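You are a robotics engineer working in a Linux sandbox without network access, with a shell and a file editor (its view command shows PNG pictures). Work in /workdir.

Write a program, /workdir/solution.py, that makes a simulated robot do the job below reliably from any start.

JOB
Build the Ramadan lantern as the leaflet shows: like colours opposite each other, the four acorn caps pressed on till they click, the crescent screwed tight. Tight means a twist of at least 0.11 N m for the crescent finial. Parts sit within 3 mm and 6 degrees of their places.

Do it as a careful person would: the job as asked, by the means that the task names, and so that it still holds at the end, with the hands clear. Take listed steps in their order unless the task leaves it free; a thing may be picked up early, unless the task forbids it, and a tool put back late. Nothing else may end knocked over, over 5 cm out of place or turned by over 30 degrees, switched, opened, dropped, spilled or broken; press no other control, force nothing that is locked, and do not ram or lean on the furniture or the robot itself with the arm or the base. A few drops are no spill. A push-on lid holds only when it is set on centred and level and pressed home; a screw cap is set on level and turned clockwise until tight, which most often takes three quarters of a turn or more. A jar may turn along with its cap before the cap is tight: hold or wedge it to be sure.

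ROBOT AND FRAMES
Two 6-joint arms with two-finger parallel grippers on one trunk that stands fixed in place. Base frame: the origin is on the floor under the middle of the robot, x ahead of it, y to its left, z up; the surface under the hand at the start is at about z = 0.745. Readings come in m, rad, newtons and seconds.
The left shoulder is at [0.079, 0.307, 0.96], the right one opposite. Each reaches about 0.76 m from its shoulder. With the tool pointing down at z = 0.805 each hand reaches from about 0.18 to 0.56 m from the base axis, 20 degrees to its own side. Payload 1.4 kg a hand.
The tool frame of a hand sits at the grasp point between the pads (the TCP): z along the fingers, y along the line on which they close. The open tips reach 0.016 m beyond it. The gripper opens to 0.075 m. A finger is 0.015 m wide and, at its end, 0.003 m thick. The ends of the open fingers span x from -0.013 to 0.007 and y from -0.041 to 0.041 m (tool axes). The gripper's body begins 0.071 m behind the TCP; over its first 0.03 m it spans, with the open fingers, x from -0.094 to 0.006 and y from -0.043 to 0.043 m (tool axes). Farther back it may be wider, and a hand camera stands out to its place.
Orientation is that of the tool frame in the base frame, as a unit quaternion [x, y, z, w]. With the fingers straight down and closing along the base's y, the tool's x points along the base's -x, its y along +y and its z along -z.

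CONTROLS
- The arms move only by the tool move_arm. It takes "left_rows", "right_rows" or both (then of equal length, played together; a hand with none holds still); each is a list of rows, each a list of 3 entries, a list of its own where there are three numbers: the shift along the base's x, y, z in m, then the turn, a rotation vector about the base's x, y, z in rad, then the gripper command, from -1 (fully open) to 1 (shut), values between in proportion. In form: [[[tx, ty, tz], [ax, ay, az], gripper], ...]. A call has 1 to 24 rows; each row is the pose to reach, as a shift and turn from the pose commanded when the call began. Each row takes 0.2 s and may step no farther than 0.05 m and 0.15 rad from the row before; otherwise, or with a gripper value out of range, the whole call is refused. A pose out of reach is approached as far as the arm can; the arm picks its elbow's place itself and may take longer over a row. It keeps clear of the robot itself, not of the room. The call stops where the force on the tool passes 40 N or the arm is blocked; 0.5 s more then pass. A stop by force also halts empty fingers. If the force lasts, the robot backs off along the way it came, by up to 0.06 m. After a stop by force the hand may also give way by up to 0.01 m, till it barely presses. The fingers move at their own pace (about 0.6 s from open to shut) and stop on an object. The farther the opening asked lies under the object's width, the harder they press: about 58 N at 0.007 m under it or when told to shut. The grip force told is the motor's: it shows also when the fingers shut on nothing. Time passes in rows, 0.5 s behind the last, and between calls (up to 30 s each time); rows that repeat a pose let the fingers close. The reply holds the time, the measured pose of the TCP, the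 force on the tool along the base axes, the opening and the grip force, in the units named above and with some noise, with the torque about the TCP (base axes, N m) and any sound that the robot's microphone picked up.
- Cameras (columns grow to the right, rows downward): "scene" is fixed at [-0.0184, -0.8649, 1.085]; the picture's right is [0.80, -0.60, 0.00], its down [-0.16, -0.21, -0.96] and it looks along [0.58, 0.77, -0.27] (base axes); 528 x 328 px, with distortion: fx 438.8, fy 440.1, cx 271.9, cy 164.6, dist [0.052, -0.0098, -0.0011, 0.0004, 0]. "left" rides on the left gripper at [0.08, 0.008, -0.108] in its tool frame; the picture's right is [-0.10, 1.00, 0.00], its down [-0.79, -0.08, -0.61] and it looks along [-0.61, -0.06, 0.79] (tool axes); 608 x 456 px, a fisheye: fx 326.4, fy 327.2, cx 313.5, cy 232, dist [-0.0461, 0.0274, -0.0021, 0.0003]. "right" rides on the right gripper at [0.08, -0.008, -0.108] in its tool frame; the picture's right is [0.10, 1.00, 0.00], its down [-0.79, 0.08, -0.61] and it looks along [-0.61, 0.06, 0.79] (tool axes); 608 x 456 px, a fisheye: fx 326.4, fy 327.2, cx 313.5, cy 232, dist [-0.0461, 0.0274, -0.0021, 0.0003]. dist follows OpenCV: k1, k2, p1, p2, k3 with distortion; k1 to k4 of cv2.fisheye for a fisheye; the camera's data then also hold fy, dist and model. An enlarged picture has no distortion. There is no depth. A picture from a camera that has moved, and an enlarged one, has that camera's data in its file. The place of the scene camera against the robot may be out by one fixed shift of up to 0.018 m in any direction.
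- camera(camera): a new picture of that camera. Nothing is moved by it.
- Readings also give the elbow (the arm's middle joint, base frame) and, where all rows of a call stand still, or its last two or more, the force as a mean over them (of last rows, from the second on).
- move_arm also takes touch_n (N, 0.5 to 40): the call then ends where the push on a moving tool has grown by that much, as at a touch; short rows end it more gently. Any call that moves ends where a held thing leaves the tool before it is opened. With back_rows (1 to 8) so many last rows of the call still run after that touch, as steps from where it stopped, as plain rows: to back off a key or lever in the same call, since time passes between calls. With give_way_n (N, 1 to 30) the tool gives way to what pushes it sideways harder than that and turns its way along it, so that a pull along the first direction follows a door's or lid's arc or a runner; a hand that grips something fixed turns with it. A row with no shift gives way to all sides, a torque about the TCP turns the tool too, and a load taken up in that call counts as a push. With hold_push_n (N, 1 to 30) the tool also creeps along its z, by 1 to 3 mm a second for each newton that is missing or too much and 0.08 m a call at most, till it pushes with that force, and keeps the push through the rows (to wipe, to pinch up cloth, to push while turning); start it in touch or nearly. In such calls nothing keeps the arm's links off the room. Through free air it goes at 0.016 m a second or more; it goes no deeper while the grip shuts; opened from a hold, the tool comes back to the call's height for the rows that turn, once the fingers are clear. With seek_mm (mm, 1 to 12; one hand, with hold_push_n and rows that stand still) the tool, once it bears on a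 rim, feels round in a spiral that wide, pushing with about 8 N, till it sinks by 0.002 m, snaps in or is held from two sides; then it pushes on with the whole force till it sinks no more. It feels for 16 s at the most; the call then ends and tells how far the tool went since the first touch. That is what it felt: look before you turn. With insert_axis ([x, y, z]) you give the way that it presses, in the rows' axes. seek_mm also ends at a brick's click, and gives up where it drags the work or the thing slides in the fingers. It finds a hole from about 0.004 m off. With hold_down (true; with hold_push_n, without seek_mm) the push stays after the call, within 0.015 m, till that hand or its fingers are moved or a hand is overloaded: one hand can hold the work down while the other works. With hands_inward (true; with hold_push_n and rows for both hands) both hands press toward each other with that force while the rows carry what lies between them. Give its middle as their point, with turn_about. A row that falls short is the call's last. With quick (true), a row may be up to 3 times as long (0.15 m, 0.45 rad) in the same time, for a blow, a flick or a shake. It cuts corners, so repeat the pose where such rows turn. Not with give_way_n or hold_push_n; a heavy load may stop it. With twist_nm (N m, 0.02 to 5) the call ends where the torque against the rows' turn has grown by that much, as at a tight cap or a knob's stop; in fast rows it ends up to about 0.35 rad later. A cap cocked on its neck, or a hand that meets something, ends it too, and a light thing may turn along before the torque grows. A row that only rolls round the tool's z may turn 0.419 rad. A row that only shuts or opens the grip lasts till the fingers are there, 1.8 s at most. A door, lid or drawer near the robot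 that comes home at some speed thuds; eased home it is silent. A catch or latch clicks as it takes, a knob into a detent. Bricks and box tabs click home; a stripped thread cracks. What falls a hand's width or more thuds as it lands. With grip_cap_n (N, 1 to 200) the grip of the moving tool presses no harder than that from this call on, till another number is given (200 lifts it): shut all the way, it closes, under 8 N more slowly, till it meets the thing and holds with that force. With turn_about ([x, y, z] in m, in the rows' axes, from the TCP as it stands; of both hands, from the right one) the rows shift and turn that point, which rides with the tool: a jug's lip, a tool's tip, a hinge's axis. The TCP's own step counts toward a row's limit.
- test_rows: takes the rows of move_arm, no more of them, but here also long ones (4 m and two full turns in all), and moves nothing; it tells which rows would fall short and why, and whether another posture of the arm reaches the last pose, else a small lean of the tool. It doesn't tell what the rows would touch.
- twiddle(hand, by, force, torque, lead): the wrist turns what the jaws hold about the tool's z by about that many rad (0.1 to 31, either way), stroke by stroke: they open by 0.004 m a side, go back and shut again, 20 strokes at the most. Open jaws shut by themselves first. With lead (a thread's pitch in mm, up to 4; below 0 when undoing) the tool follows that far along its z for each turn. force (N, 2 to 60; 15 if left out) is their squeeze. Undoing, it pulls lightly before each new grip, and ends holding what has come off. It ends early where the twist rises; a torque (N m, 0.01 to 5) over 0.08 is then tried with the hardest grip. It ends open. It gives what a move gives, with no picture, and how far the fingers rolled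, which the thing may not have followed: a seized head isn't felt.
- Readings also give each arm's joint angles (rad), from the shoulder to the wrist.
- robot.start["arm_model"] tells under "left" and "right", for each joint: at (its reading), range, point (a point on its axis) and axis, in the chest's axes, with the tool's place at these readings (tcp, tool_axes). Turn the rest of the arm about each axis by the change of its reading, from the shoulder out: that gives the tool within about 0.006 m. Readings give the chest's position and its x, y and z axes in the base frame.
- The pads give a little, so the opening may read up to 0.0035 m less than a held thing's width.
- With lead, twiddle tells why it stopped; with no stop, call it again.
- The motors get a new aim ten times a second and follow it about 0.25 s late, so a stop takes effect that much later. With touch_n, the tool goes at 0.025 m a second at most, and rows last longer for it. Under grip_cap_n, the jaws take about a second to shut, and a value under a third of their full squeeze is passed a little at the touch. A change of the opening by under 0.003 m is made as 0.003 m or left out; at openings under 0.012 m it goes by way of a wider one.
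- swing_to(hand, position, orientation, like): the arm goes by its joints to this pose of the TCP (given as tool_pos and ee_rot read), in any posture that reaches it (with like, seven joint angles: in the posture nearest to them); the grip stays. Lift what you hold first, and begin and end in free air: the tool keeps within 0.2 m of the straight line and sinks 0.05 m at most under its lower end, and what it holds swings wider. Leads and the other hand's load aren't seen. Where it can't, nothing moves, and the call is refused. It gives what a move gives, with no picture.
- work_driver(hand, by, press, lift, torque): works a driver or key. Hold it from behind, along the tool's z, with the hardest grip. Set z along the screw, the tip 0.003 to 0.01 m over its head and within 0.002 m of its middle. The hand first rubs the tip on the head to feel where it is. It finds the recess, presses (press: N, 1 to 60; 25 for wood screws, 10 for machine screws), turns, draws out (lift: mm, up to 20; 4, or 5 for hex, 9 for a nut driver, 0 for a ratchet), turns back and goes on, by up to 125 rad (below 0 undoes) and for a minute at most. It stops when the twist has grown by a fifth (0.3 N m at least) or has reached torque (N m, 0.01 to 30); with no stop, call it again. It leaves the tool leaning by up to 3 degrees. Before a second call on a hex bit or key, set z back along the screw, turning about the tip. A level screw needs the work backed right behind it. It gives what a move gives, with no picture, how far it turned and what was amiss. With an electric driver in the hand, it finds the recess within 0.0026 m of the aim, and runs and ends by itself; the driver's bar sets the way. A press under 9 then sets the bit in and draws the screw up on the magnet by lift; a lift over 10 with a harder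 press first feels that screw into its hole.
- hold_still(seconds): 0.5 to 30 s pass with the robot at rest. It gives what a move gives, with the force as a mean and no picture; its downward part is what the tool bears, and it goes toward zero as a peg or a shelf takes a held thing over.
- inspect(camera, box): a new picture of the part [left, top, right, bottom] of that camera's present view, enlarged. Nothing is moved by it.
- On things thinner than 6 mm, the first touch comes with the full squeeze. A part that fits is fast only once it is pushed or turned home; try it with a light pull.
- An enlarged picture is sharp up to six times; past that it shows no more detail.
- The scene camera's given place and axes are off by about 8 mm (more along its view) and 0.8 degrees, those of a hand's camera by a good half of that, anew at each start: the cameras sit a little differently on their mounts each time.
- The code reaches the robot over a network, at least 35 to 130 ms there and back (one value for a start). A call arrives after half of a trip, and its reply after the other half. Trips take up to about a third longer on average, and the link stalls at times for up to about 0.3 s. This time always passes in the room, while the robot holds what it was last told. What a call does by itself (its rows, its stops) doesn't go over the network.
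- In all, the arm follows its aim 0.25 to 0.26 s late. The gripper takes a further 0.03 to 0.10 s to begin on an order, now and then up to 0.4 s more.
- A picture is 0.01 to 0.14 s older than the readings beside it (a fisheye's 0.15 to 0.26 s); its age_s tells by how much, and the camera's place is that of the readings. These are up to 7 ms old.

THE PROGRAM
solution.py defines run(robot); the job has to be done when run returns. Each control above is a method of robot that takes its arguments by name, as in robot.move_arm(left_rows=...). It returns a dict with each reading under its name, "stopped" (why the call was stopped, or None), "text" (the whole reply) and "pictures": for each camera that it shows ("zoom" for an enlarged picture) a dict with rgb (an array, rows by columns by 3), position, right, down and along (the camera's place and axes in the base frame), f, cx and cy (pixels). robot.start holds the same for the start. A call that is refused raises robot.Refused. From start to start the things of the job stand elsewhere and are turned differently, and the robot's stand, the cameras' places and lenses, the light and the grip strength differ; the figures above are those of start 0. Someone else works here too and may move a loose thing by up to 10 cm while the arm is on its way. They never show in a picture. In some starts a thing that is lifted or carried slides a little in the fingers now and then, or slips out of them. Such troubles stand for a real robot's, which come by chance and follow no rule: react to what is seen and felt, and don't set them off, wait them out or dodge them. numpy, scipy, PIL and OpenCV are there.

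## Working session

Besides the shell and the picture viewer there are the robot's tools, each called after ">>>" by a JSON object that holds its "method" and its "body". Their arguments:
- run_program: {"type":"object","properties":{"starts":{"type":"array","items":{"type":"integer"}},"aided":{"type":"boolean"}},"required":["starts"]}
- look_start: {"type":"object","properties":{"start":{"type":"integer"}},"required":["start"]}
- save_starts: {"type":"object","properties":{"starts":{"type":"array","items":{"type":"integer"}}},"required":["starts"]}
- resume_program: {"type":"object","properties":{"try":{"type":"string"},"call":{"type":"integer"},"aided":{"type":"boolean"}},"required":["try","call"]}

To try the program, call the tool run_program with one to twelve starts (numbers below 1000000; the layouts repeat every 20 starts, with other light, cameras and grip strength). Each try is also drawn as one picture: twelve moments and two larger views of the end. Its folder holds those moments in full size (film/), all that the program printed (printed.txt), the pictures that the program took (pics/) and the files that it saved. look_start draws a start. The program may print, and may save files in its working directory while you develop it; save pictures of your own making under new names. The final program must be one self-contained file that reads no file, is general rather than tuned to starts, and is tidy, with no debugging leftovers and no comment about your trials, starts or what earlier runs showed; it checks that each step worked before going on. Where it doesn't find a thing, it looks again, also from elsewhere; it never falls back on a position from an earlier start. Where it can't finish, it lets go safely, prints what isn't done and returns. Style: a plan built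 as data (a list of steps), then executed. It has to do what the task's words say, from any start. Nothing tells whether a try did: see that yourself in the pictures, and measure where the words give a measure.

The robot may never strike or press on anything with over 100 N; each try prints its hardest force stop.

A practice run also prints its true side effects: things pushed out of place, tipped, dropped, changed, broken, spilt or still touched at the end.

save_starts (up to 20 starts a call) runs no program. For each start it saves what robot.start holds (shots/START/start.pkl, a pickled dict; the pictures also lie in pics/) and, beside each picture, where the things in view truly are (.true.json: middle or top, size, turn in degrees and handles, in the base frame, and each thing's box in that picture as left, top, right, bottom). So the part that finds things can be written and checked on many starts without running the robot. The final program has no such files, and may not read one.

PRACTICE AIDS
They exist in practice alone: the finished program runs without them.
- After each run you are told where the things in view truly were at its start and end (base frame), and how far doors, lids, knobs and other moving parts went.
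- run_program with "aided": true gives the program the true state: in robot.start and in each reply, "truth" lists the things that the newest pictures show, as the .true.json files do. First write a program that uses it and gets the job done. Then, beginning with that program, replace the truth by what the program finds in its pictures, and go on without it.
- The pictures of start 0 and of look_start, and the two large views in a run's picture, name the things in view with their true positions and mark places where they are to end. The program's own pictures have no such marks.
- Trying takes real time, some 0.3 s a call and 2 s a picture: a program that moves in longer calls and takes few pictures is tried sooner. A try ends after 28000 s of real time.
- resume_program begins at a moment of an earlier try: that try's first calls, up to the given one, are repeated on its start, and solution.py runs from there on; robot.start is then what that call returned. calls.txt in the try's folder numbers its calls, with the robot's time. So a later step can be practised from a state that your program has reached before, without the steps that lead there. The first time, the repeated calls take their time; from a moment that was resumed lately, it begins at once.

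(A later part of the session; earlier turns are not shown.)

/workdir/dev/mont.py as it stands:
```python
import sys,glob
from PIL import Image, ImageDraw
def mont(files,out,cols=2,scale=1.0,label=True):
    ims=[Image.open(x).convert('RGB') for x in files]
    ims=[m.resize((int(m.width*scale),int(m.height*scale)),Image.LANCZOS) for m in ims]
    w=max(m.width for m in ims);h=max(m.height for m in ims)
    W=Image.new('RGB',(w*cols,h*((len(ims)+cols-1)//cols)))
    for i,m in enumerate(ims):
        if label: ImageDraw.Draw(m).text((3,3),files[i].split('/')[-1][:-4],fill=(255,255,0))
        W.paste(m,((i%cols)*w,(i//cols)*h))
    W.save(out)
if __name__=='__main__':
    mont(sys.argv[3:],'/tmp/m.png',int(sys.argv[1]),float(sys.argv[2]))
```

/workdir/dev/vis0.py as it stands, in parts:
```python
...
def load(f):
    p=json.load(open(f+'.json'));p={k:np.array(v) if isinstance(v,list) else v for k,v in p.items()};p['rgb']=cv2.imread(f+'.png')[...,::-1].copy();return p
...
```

View /tmp/m1.png

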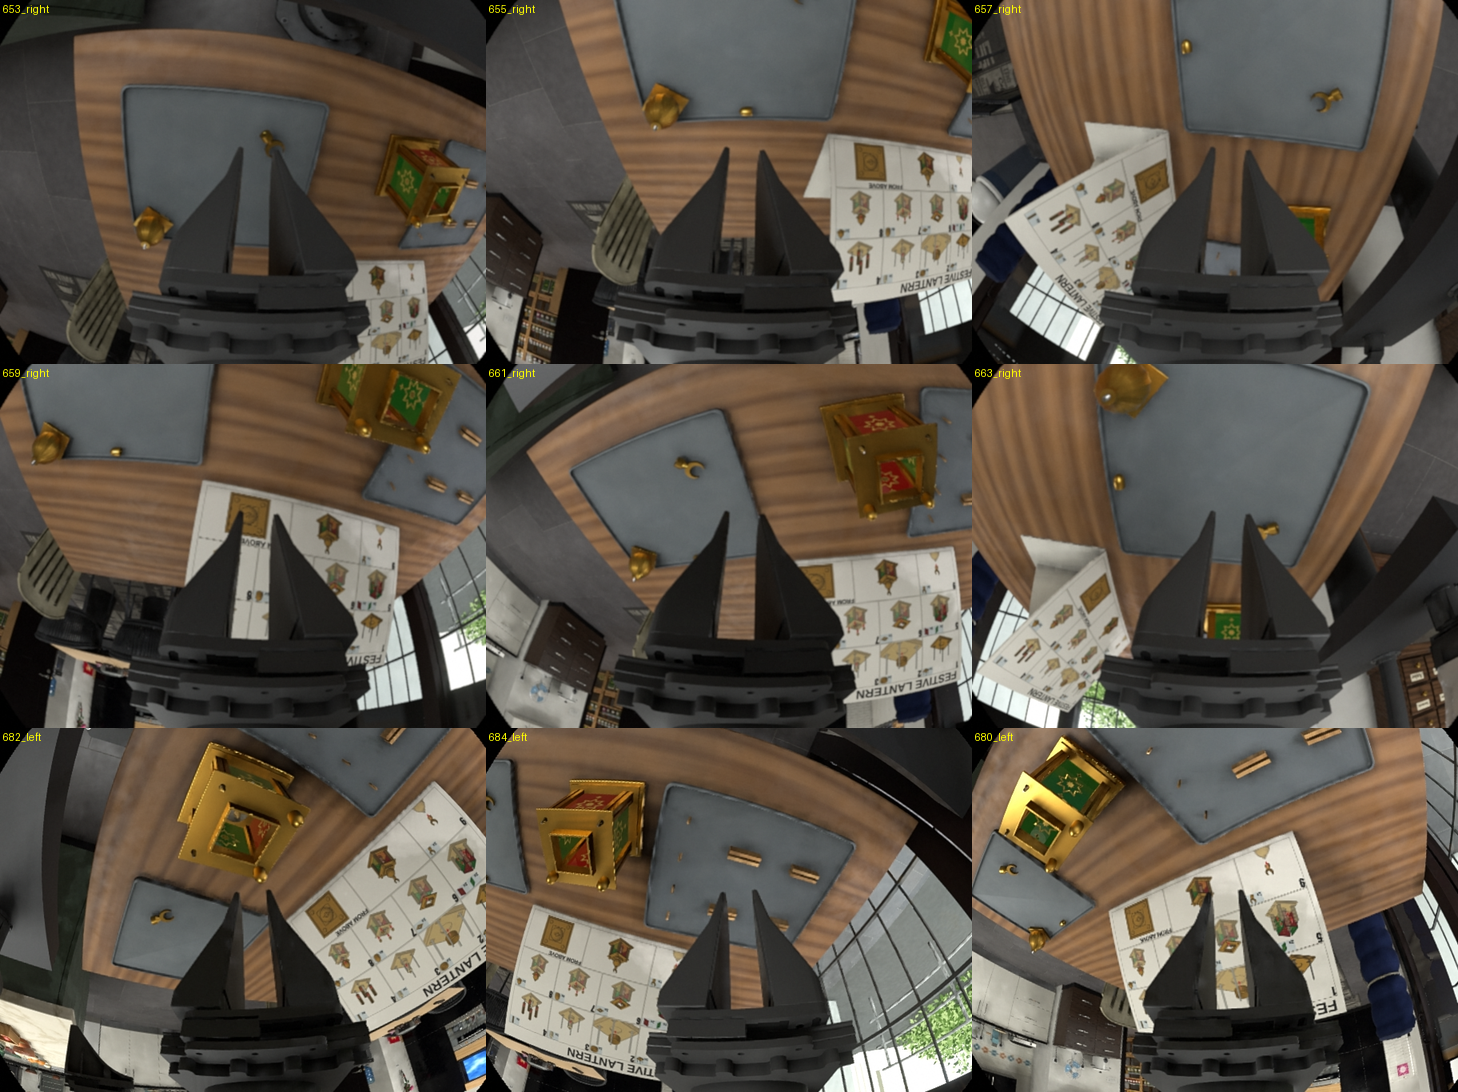

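View /tmp/m2.png

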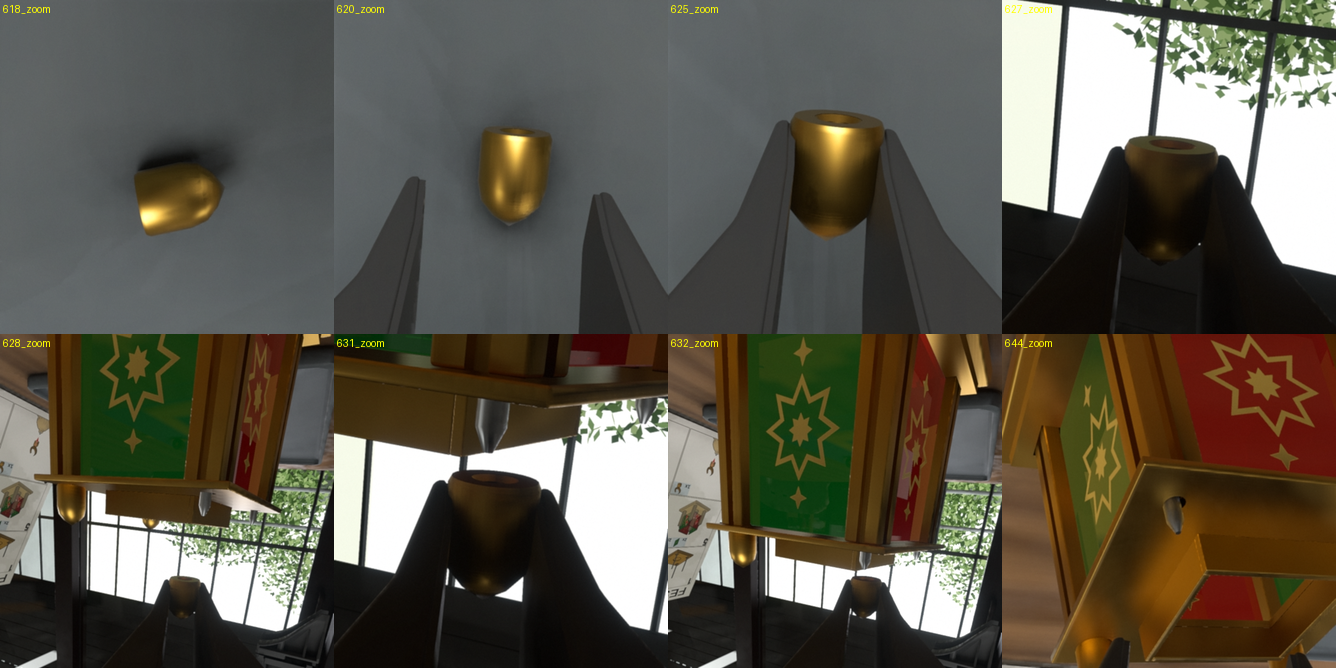

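```bash
cd /workdir; awk '$1>=535 && $1<=600 {printf "%s:%s:%s ",$1,$2,substr($4,1,4)}' runs/038_start80/calls.txt; echo; grep -c . runs/038_start80/calls.txt; cat runs/038_start80/pics/632_zoom.json; sed -n 46,150p src/40_arm.py
```

```text
535:1144.6:move 536:1147.2:move 537:1150.7:move 538:1151.9:move 539:1154.0:move 540:1155.8:move 541:1158.7:move 542:1159.5:move 543:1160.5:move 544:1162.8:move 545:1171.5:move 546:1171.6:insp 547:1175.1:move 548:1175.2:insp 549:1178.6:move 550:1181.6:move 551:1182.8:move 552:1185.1:move 553:1188.8:move 554:1191.7:move 555:1194.3:move 556:1197.4:move 557:1200.6:move 558:1202.2:move 559:1203.1:move 560:1205.5:move 561:1207.7:move 562:1207.8:insp 563:1213.8:move 564:1213.8:insp 565:1217.4:move 566:1220.3:move 567:1221.5:move 568:1223.8:move 569:1223.9:insp 570:1229.0:move 571:1229.0:insp 572:1230.1:insp 573:1234.4:move 574:1234.4:insp 575:1235.5:insp 576:1239.6:move 577:1242.3:move 578:1244.9:move 579:1247.7:move 580:1250.2:move 581:1253.3:move 582:1255.8:move 583:1257.6:move 584:1258.6:move 585:1260.3:move 586:1263.0:move 587:1263.1:insp 588:1267.0:move 589:1267.1:insp 590:1267.4:insp 591:1273.1:move 592:1273.1:insp 593:1278.1:move 594:1278.1:insp 595:1281.5:move 596:1281.5:came 597:1283.3:move 598:1283.4:came 599:1286.9:move 600:1287.0:came 
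1048
{"position": [0.2812, -0.1863, 0.8445], "right": [-0.9021, 0.4242, -0.0788], "down": [-0.214, -0.2812, 0.9355], "along": [0.3747, 0.8607, 0.3445], "f": 525.7, "cx": 342.9, "cy": 523.6, "age_s": 0.234}
    @property
    def tool(self):
        return self.model.tool(self.joints, self.command - self.joints)

    @property
    def aim(self):
        """The pose at which the tool is meant to be."""
        return self.model.tool(self.goal)

    @property
    def shape(self):
        """The hand with what it holds."""
        if self.held:
            return gripper_shape(self.width).add(self.held.kind.shape, self.held.pose)
        return gripper_shape(max(self.gap, self.width))

    def take_command(self):
        """Makes the robot's commanded pose a known one, at the arm's present posture. Needs free air."""
        pose = self.nominal(self.joints)
        try:
            reply = self.robot.swing_to(hand=self.name, position=pose[:3, 3].tolist(),
                                        orientation=Rotation.from_matrix(pose[:3, :3]).as_quat().tolist())
        except self.robot.Refused:
            return
        self.goal = self.command = self.joints
        self.command_known = not reply["stopped"]
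        self.note(reply)

    def play(self, commands, **options):
        """Sends joint commands, one a row. Returns why the robot stopped, or None."""
        grip = float(np.clip(1 - 2 * self.gap / FULL_GAP, -1, 1))
        for first in range(0, len(commands), ROWS_PER_CALL):
            batch = np.array(commands[first:first + ROWS_PER_CALL])
            changes = difference(self.nominal(batch), self.nominal(self.command))
            rows = [[change[:3].tolist(), change[3:].tolist(), grip] for change in changes]
            try:
                self.note(self.robot.move_arm(**{f"{self.name}_rows": rows}, **options))
            except self.robot.Refused as refusal:
                self.goal = self.joints
                return f"the move was refused ({refusal})"
            self.heard += str(self.reply.get("heard", ""))
            short = "out of reach" in self.reply["text"]
            stop = self.reply["stopped"] or ("it fell short" if short and np.abs(batch[-1] - self.joints).max() > 0.04 else None)
            self.command_known &= not (stop or short)
            self.command = batch[-1]
            if stop:
                self.goal = self.command = self.joints
                return stop
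        return None

    def follow(self, postures, push=NO_PUSH, swing=0.0):
        """Goes through the postures, a row each, bearing the load and pushing with a force."""
        lead = strain_for(postures, self.weight * UP, self.weight_at) + strain_for(postures, push, np.zeros(3))
        self.goal = postures[-1]
        stop = self.play(postures + lead + swing - self.lag)
        if stop:
            raise Trouble(f"the {self.name} arm was stopped: {stop}")

    def travel(self, postures, speed=1.0):
        """A brisk move through free air, in rows as long as is allowed, easing in and out."""
        corners = np.vstack([self.goal, postures])
        fine = np.vstack([corners[:1]] + [np.linspace(a, b, 13)[1:] for a, b in zip(corners, corners[1:])])
        poses = self.nominal(fine)
        steps = difference(poses[1:], poses[:-1])
        effort = np.maximum(np.linalg.norm(steps[:, :3], axis=1) / 0.044, np.linalg.norm(steps[:, 3:], axis=1) / 0.13)
        done = np.r_[0, np.cumsum(effort / speed + 1e-9)]
        shares = np.r_[0.5, np.ones(max(0, int(np.ceil(done[-1] - 1.2)))), 0.5, 0.2]
        marks = np.cumsum(shares) / shares.sum() * done[-1]
        self.follow(np.stack([np.interp(marks, done, fine[:, j]) for j in range(6)], 1))

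    def shake_through(self, poses, rest=0, push=None):
        """Follows the poses, a row each, and stays on the last for some rows more. The push changes gradually.

        The commands swing to and fro across the joints' friction, so that no joint sticks short of its goal.
        """
        postures = self.model.joints(np.concatenate([poses, np.repeat(poses[-1:], rest + 1, 0)]))
        if joint_room(postures).min() < -0.01:
            raise Trouble(f"a pose is out of the {self.name} arm's reach")
        swing = np.r_[np.full(len(poses), 1.25), np.linspace(1.3, 0.6, rest), 0]
        swing = np.outer(swing * (-1) ** np.arange(len(swing))[::-1], FRICTION_BAND)
        swing += 0.5 * np.abs(FRICTION_BAND) * np.tanh(np.diff(postures, axis=0, prepend=[self.goal]) / 0.003)
        before, self.push = self.push, self.push if push is None else push
        ramp = (np.arange(1, len(swing) + 1) / max(1, np.linalg.norm(self.push - before) / 1.5)).clip(max=1)
        self.follow(postures, before + np.outer(ramp, self.push - before), swing)

    def glide(self, goal, step=5 * MM, rest=7, push=NO_PUSH):
        """An exact move on a straight line."""
        change = difference(goal, self.aim)
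        count = max(np.linalg.norm(change[:3]) / step, np.linalg.norm(change[3:]) / min(0.08, 8 * step),
                    np.linalg.norm(push - self.push) / 1.5 - rest)
        self.shake_through(between(self.aim, goal, int(count) + 1), rest, push)

    def settle(self, goal, within=1.0 * MM, step=8 * MM):
        """Brings the tool to a pose in free air, and learns how far the joints rest from their commands."""
        for _ in range(3):
            self.glide(goal, step, rest=8)
            off, late = difference(self.tool, goal)[:3], self.joints - self.goal
            if off[2] > 11 * MM:
                self.lag = USUAL_LAG
                raise Lost(f"something is under the {self.name} hand")
            self.lag = (self.lag + 0.15 * late + 0.6 * (late - late.clip(-0.006, 0.006))).clip(-0.018, 0.018)
            if np.linalg.norm(off * [1, 1, 0.5]) < within:
                return
```

```bash
cd /workdir && cmp solution.py dev/final_037.py && echo same && ls runs | grep 038 && python3 dev/mont.py 4 0.55 $(for d in runs/038_start*; do echo $d/pics/$(ls $d/pics | grep png | sort -n | tail -2 | head -1); done); cat /tmp/inner4.py
```

```text
same
038_start102
038_start105
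038_start111
038_start73
038_start75
038_start77
038_start79
038_start80
038_start84
038_start87
038_start90
038_start96
import glob,os,cv2,numpy as np,json
ends={63:(.357,-.012),64:(.351,.024),66:(.329,.043),67:(.343,.02),68:(.352,.019),69:(.361,.031),70:(.353,.024),72:(.358,.022),76:(.362,.031),82:(.378,.071),85:(.359,-.012),91:(.353,.06)}
out=[]
for s,(x,y) in ends.items():
    c=[]
    for f in glob.glob(f'runs/036_start{s}/pics/*_zoom.png'):
        n=int(os.path.basename(f).split('_')[0])
        if not 350<n<900: continue
        j=json.load(open(f[:-4]+'.json'))
        v=np.array([x,y,.81])-j['position']; z=v@j['along']
        u=j['cx']+j['f']*(v@j['right'])/z; w=j['cy']+j['f']*(v@j['down'])/z
        if z<=0 or not(30<u<578 and 30<w<578): continue
        h=cv2.cvtColor(cv2.resize(cv2.imread(f),(152,152)),cv2.COLOR_BGR2HSV).astype(int)
        red=(((h[...,0]<6)|(h[...,0]>170))&(h[...,1]>140)&(h[...,2]>50)).sum()
        green=((h[...,0]>45)&(h[...,0]<85)&(h[...,1]>110)&(h[...,2]>30)).sum()
        a,b=int(u/4),int(w/4)
        pale=(h[max(b-7,0):b+7,max(a-7,0):a+7,1]<90).mean()
        c.append((min(red,green)*(pale>.3),f))
    out.append(max(c)[1])
print(*out)
```

View /tmp/m.png

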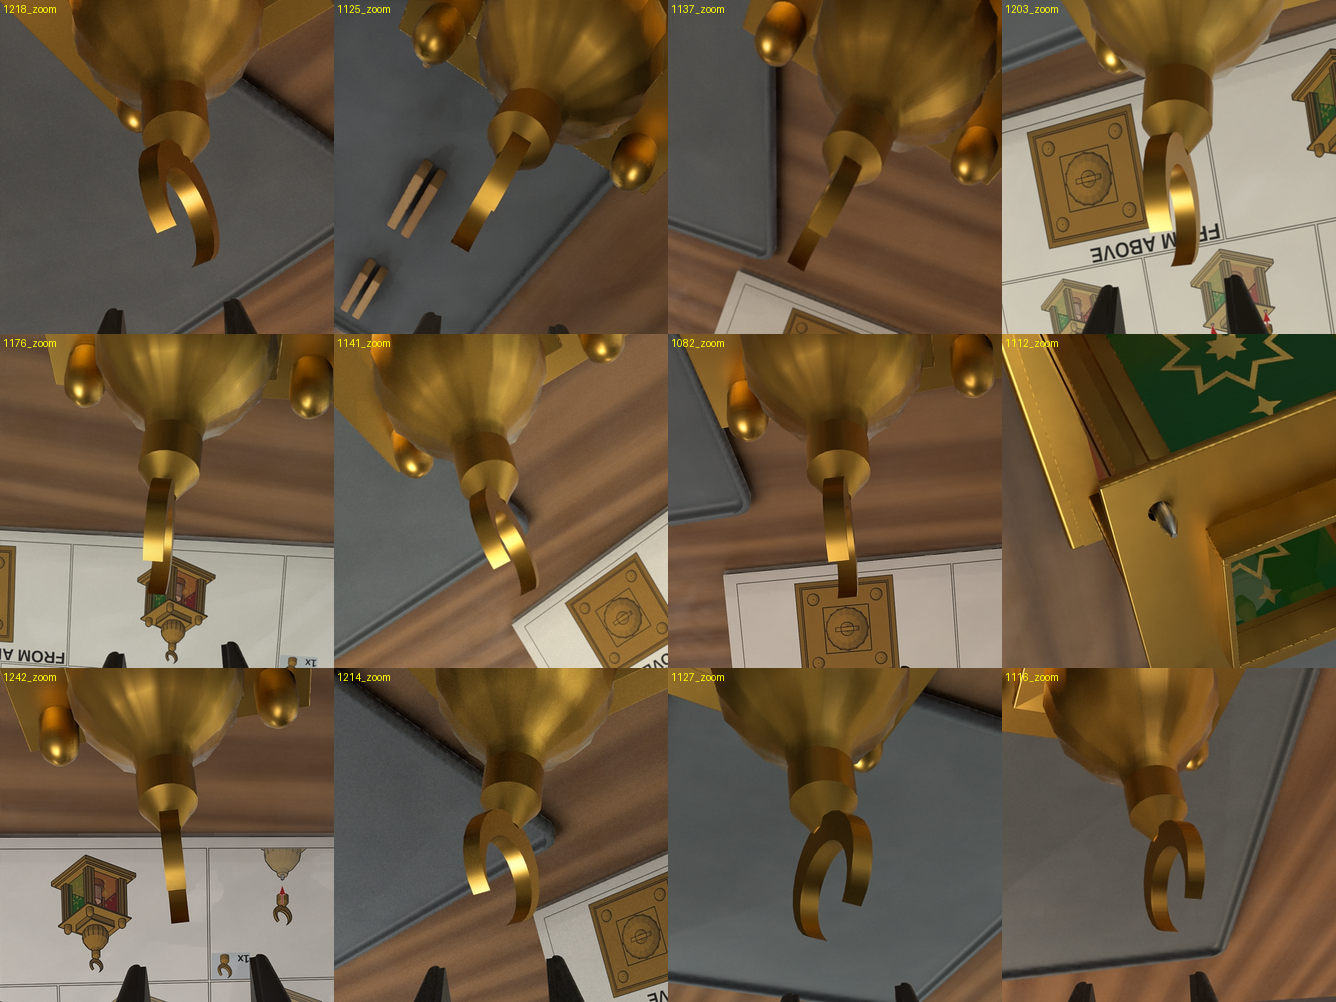

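```bash
cd /workdir && export OMP_NUM_THREADS=1 OPENBLAS_NUM_THREADS=1 && sed -e 's/^ends=.*/ends={73:(.405,.085),75:(.351,.025),77:(.351,.029),79:(.355,.053),84:(.337,.028),87:(.346,.017),90:(.355,.026),96:(.366,.032),102:(.373,.076),105:(.372,-.01),111:(.356,.089)}/' -e 's/036_start/038_start/' /tmp/inner4.py > /tmp/inner5.py && F=$(python3 /tmp/inner5.py) && echo $F && python3 dev/mont.py 4 0.55 $F
```

```text
runs/038_start73/pics/483_zoom.png runs/038_start75/pics/436_zoom.png runs/038_start77/pics/423_zoom.png runs/038_start79/pics/412_zoom.png runs/038_start84/pics/520_zoom.png runs/038_start87/pics/494_zoom.png runs/038_start90/pics/414_zoom.png runs/038_start96/pics/451_zoom.png runs/038_start102/pics/429_zoom.png runs/038_start105/pics/500_zoom.png runs/038_start111/pics/422_zoom.png
```

View /tmp/m.png

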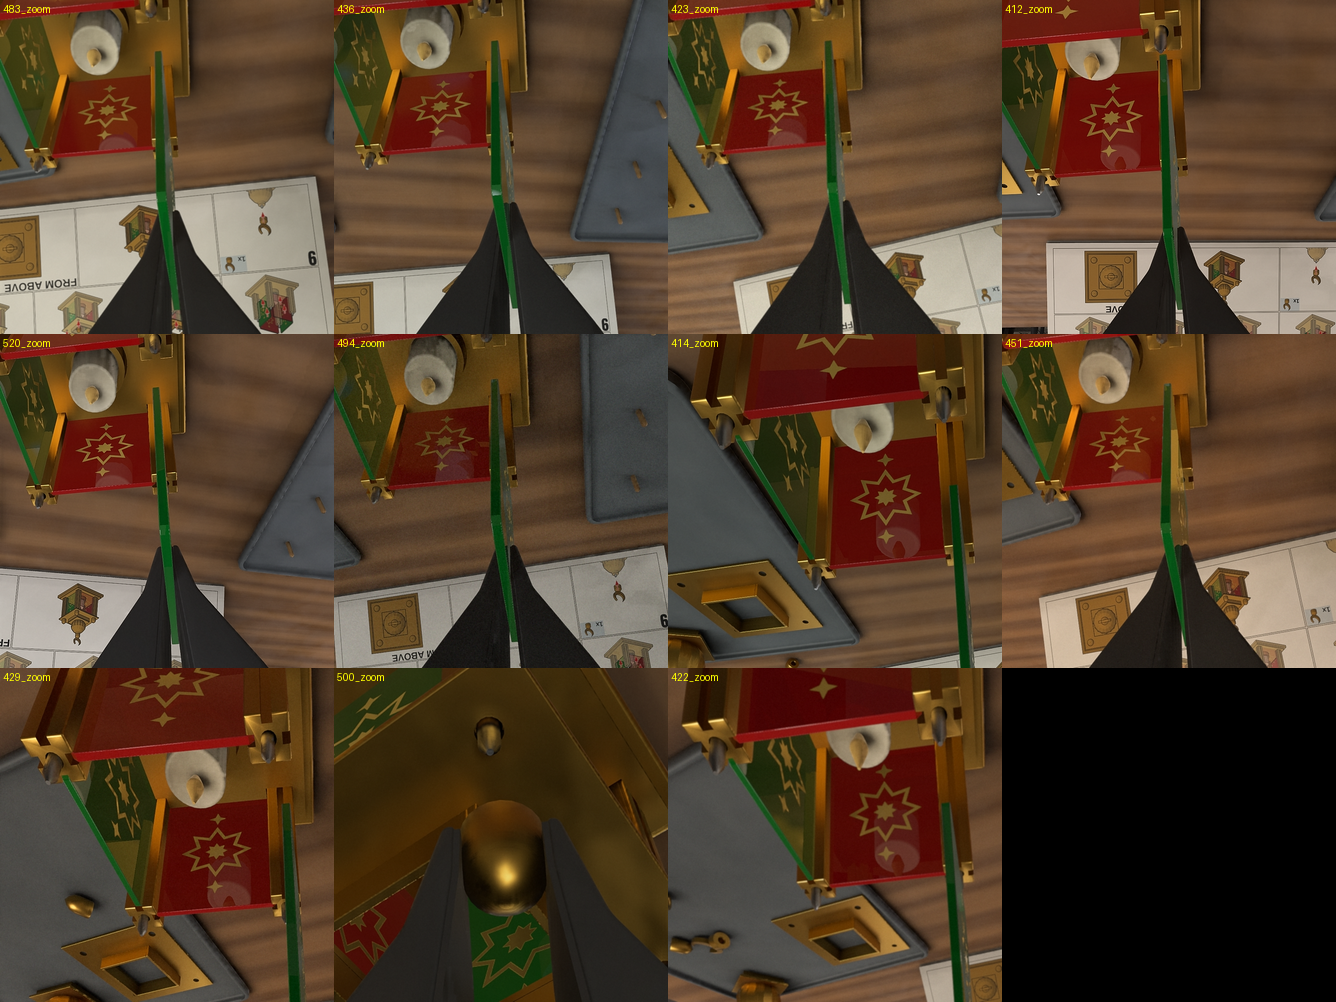

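```bash
cd /workdir && export OMP_NUM_THREADS=1 OPENBLAS_NUM_THREADS=1 && cat runs/038_start105/printed.txt; ls runs/038_start105 runs/038_start105/film; python3 - <<'E'
import glob,os,cv2,numpy as np,json
x,y=.372,-.01
c=[]
for f in glob.glob('runs/038_start105/pics/*_zoom.png'):
    n=int(os.path.basename(f).split('_')[0])
    if not 200<n<490: continue
    j=json.load(open(f[:-4]+'.json'))
    v=np.array([x,y,.81])-j['position']; z=v@j['along']
    u=j['cx']+j['f']*(v@j['right'])/z; w=j['cy']+j['f']*(v@j['down'])/z
    if z<=0 or not(0<u<608 and 0<w<608): continue
    c.append(n)
print(sorted(c))
E
```

```text
While trying to stand the candle in the holder: the candle does not sit in its place
The lantern is built.
runs/038_start105:
calls.txt
film
film.png
pics
printed.txt
solution.py

runs/038_start105/film:
00_0s.png
01_50s.png
02_135s.png
03_231s.png
04_361s.png
05_562s.png
06_864s.png
07_1067s.png
08_1315s.png
09_1622s.png
10_2112s.png
11_2477s.png
[205, 209, 220, 233, 236, 246, 259, 260, 263, 264, 275, 290, 294, 320, 321, 323, 325, 328, 329, 338, 351, 352, 354, 356, 358, 359, 369, 379, 381, 382, 384, 386, 388, 389, 400, 413, 414, 417, 419, 421, 422, 430, 444, 445, 449, 450, 461, 476, 480, 487, 488]
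```

```bash
cd /workdir && export OMP_NUM_THREADS=1 OPENBLAS_NUM_THREADS=1 && P=runs/038_start105/pics && python3 dev/mont.py 4 0.55 $(for n in 233 236 246 259 264 290 294 320 351 381 413 421; do echo $P/${n}_zoom.png; done)
```

```text
(no output)
```

View /tmp/m.png

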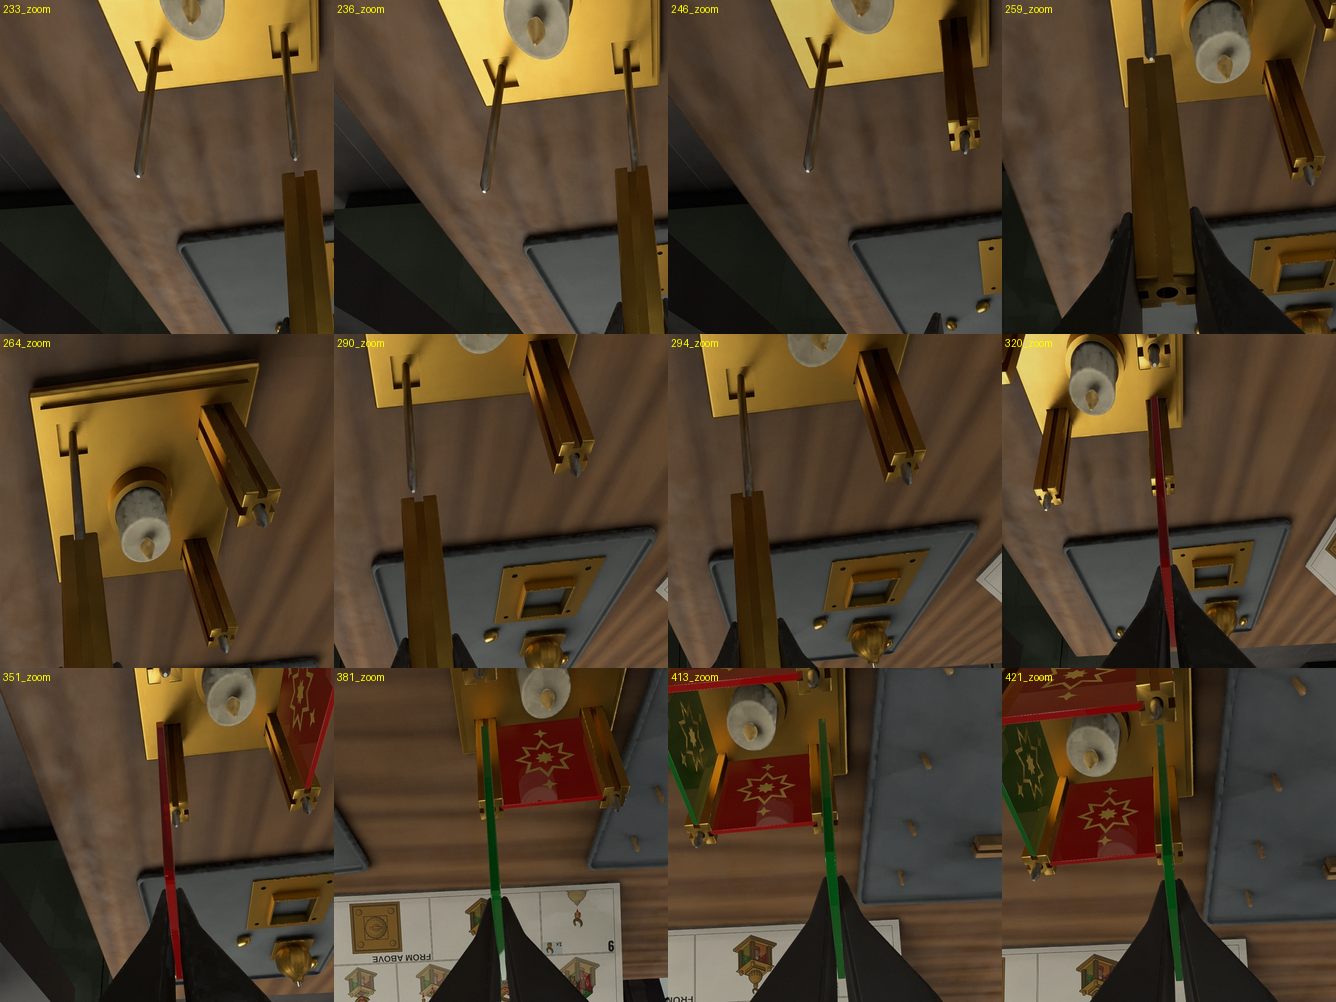

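```bash
cd /workdir && export OMP_NUM_THREADS=1 OPENBLAS_NUM_THREADS=1 && wc -l src/* && cat runs/038_start80/printed.txt && sed -n 560,600p runs/038_start80/calls.txt | cut -c1-260 && grep -n "^def \|^class \|^    def " solution.py | sed -n 1,260p | awk -F'def ' '{printf "%s%s; ", $1, substr($2,1,index($2,"(")-1)}' | tr -s ' '
```

```text
   102 src/00_head.py
   105 src/10_kin.py
   299 src/20_shapes.py
   209 src/30_vision.py
   197 src/40_arm.py
    46 src/50_calib.py
   169 src/55_survey.py
   138 src/57_kinds.py
   141 src/60_room.py
   357 src/70_bench.py
   296 src/80_hands.py
   333 src/85_build.py
    41 src/90_plan.py
  2433 total
While trying to press acorn cap 3 onto its rod: the acorn cap is not where it was
While trying to press acorn cap 3 onto its rod: the acorn cap is not where it was
While trying to press acorn cap 3 onto its rod: the acorn cap has moved
While trying to press acorn cap 3 onto its rod: the fingers missed the acorn cap
While trying to press acorn cap 3 onto its rod: the acorn cap is not where it was
While trying to press acorn cap 3 onto its rod: the acorn cap is not where it was
While trying to press acorn cap 3 onto its rod: the acorn cap is not where it was
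While trying to press acorn cap 3 onto its rod: the acorn cap is not where it was
While trying to press acorn cap 3 onto its rod: the acorn cap is not where it was
While trying to press acorn cap 3 onto its rod: the acorn cap is not where it was
Giving up, since 10 tries have failed. Not done:
- press acorn cap 3 onto its rod
- press acorn cap 4 onto its rod
- set the dome into the collar
- screw the crescent onto the dome
560 1205.5 s move_arm
561 1207.7 s move_arm
562 1207.8 s inspect
563 1213.8 s move_arm
564 1213.8 s inspect
565 1217.4 s move_arm
566 1220.3 s move_arm
567 1221.5 s move_arm
568 1223.8 s move_arm
569 1223.9 s inspect
570 1229.0 s move_arm
571 1229.0 s inspect
572 1230.1 s inspect
573 1234.4 s move_arm
574 1234.4 s inspect
575 1235.5 s inspect
576 1239.6 s move_arm
577 1242.3 s move_arm
578 1244.9 s move_arm
579 1247.7 s move_arm
580 1250.2 s move_arm
581 1253.3 s move_arm
582 1255.8 s move_arm
583 1257.6 s move_arm
584 1258.6 s move_arm
585 1260.3 s move_arm
586 1263.0 s move_arm
587 1263.1 s inspect
588 1267.0 s move_arm
589 1267.1 s inspect
590 1267.4 s inspect
591 1273.1 s move_arm
592 1273.1 s inspect
593 1278.1 s move_arm
594 1278.1 s inspect
595 1281.5 s move_arm
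596 1281.5 s camera
597 1283.3 s move_arm
598 1283.4 s camera
599 1286.9 s move_arm
600 1287.0 s camera
26:class Trouble(Exception):; 30:class Lost(Trouble):; 34:class NoWay(Trouble):; 40:unit; 45:shift; 53:turn; 64:inverse; 68:apply; 72:nudged; 80:difference; 86:between; 92:tool_frame; 97:yaw_of; 101:wrapped; 118:joint_frames; 127:solve_joints; 144:joint_room; 150:gravity_torques; 161:strain_for; 169:class ArmModel:; 181: __init__; 186: with_errors; 189: joint_errors; 194: tool; 198: frames; 202: joints; 207: room; 214:class Shape:; 217: __init__; 223: dots; 229: crease; 236: outline; 242: circle; 252: block; 258: slab; 261: prism; 273: turned; 283: domed; 291: add; 301: corners; 304: distance; 308: hides; 318: edges; 339: skin; 355:square; 359:rectangle; 363:ring; 368:quarter_turns; 378:base_shape; 386:holder_shape; 391:candle_shape; 396:pillar_shape; 406:pane_shape; 414:top_shape; 427:cap_shape; 433:dome_shape; 441:crescent_shape; 456:tray_shape; 465:leaflet_shape; 480:finger_shape; 488:palm_shape; 499:fingers_shape; 506:gripper_shape; 519:camera_pose; 525:class Picture:; 528: __init__; 534: place; 539: features; 544: measure_wood; 551: materials; 560: project; 573: contains; 576: edges; 592: slopes; 598: contrasts; 607: plausible; 614: tinted; 621:class Fit:; 629: merit; 633:spread; 638:spread_about; 645:edge_peaks; 655:edge_shares; 663:search_edges; 684:fit_once; 711:fit_shape; 732:class Arm:; 735: __init__; 755: nominal; 759: note; 771: tool; 775: aim; 780: shape; 786: take_command; 798: play; 820: follow; 828: travel; 840: shake_through; 855: glide; 862: settle; 874: twist; 885: relax; 890: set_gap; 894: look; 912: viewpoint; 918: bearing; 928:class Calibration:; 931: __init__; 937: model; 940: misses; 948: doubts; 954: add; 978:class Table:; 987: rims; 990: holds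; 994: floor; 1002:class Survey:; 1005: __init__; 1015: blank; 1023: blank_room; 1032: explain; 1037: votes; 1053: map_table; 1077: find; 1116:fit_rectangle; 1118: misses; 1126:stencil; 1145:class Grip:; 1154: opening; 1157: closed_on; 1163: fingers; 1167:grips; 1173:oblique_grips; 1192:class Kind:; 1208: centre; 1212: flat; 1215: middle; 1218: ways_to_rest; 1224: rests_oddly; 1227: alike; 1237:resting; 1244:part; 1293:class Obstacles:; 1296: __init__; 1302: within; 1307: headroom; 1311: clearance; 1322: arm_clearance; 1333: room; 1339:rise; 1350:find_way; 1375:class Hold:; 1383: tool; 1387:lifts; 1392:best_hold; 1418:best_pair; 1439:class Thing:; 1444: middle; 1448:high_pose; 1453:levelled; 1457:turned_like; 1462:likeliest; 1473:fit_resting; 1482:about; 1487:surroundings; 1493:class Bench:; 1496: __init__; 1510: assembly; 1517: bodies; 1525: on_lantern; 1529: perched; 1533: shift_lantern; 1539: other; 1542: obstacles; 1548: nearest_arm; 1552: avoiding; 1562: move; 1572: go; 1581: go_to_best; 1589: park; 1593: viewpoints; 1605: glance; 1612: overview; 1621: tray_views; 1636: map_table; 1645: spot_lantern; 1649: take_stock; 1659: look_round; 1667: sight_turn; 1678: calibrate; 1697: square_up; 1707: get_bearings; 1731: examine; 1749: locate; 1761: locate_lantern; 1771: sight_lantern; 1796:class Handler(Bench):; 1801: holds; 1810: lift_for; 1816: takes; 1835: free_spots; 1852: plan_detour; 1868: grasp; 1887: sidestep; 1895: pick; 1908: clasp; 1920: unclasp; 1925: reach_down; 1938: shut; 1945: withdraw; 1951: check_hold; 1968: watch_hold; 1991: carry; 2001: feelers; 2006: feel_down; 2022: release; 2034: put_down; 2044: set_aside; 2055: fetch; 2097:class Step:; 2107:drawn; 2118:unhandiness; 2123:class Builder(Handler):; 2127: holder; 2130: carry_out; 2151: look_for; 2158: stand_back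; 2166: free_hands; 2181: look_over; 2186: plan_drag; 2209: slide_base; 2218: drag; 2235: line_up; 2258: insert; 2273: perch; 2280: stands_on_pin; 2290: onto_pin; 2301: press_on; 2325: clicked; 2329: taken; 2332: within_reach; 2338: screw_on; 2349: start_thread; 2365: stroke; 2391: seated; 2400: check_seat; 2412: book; 2419:seat; 2443:run; 
```

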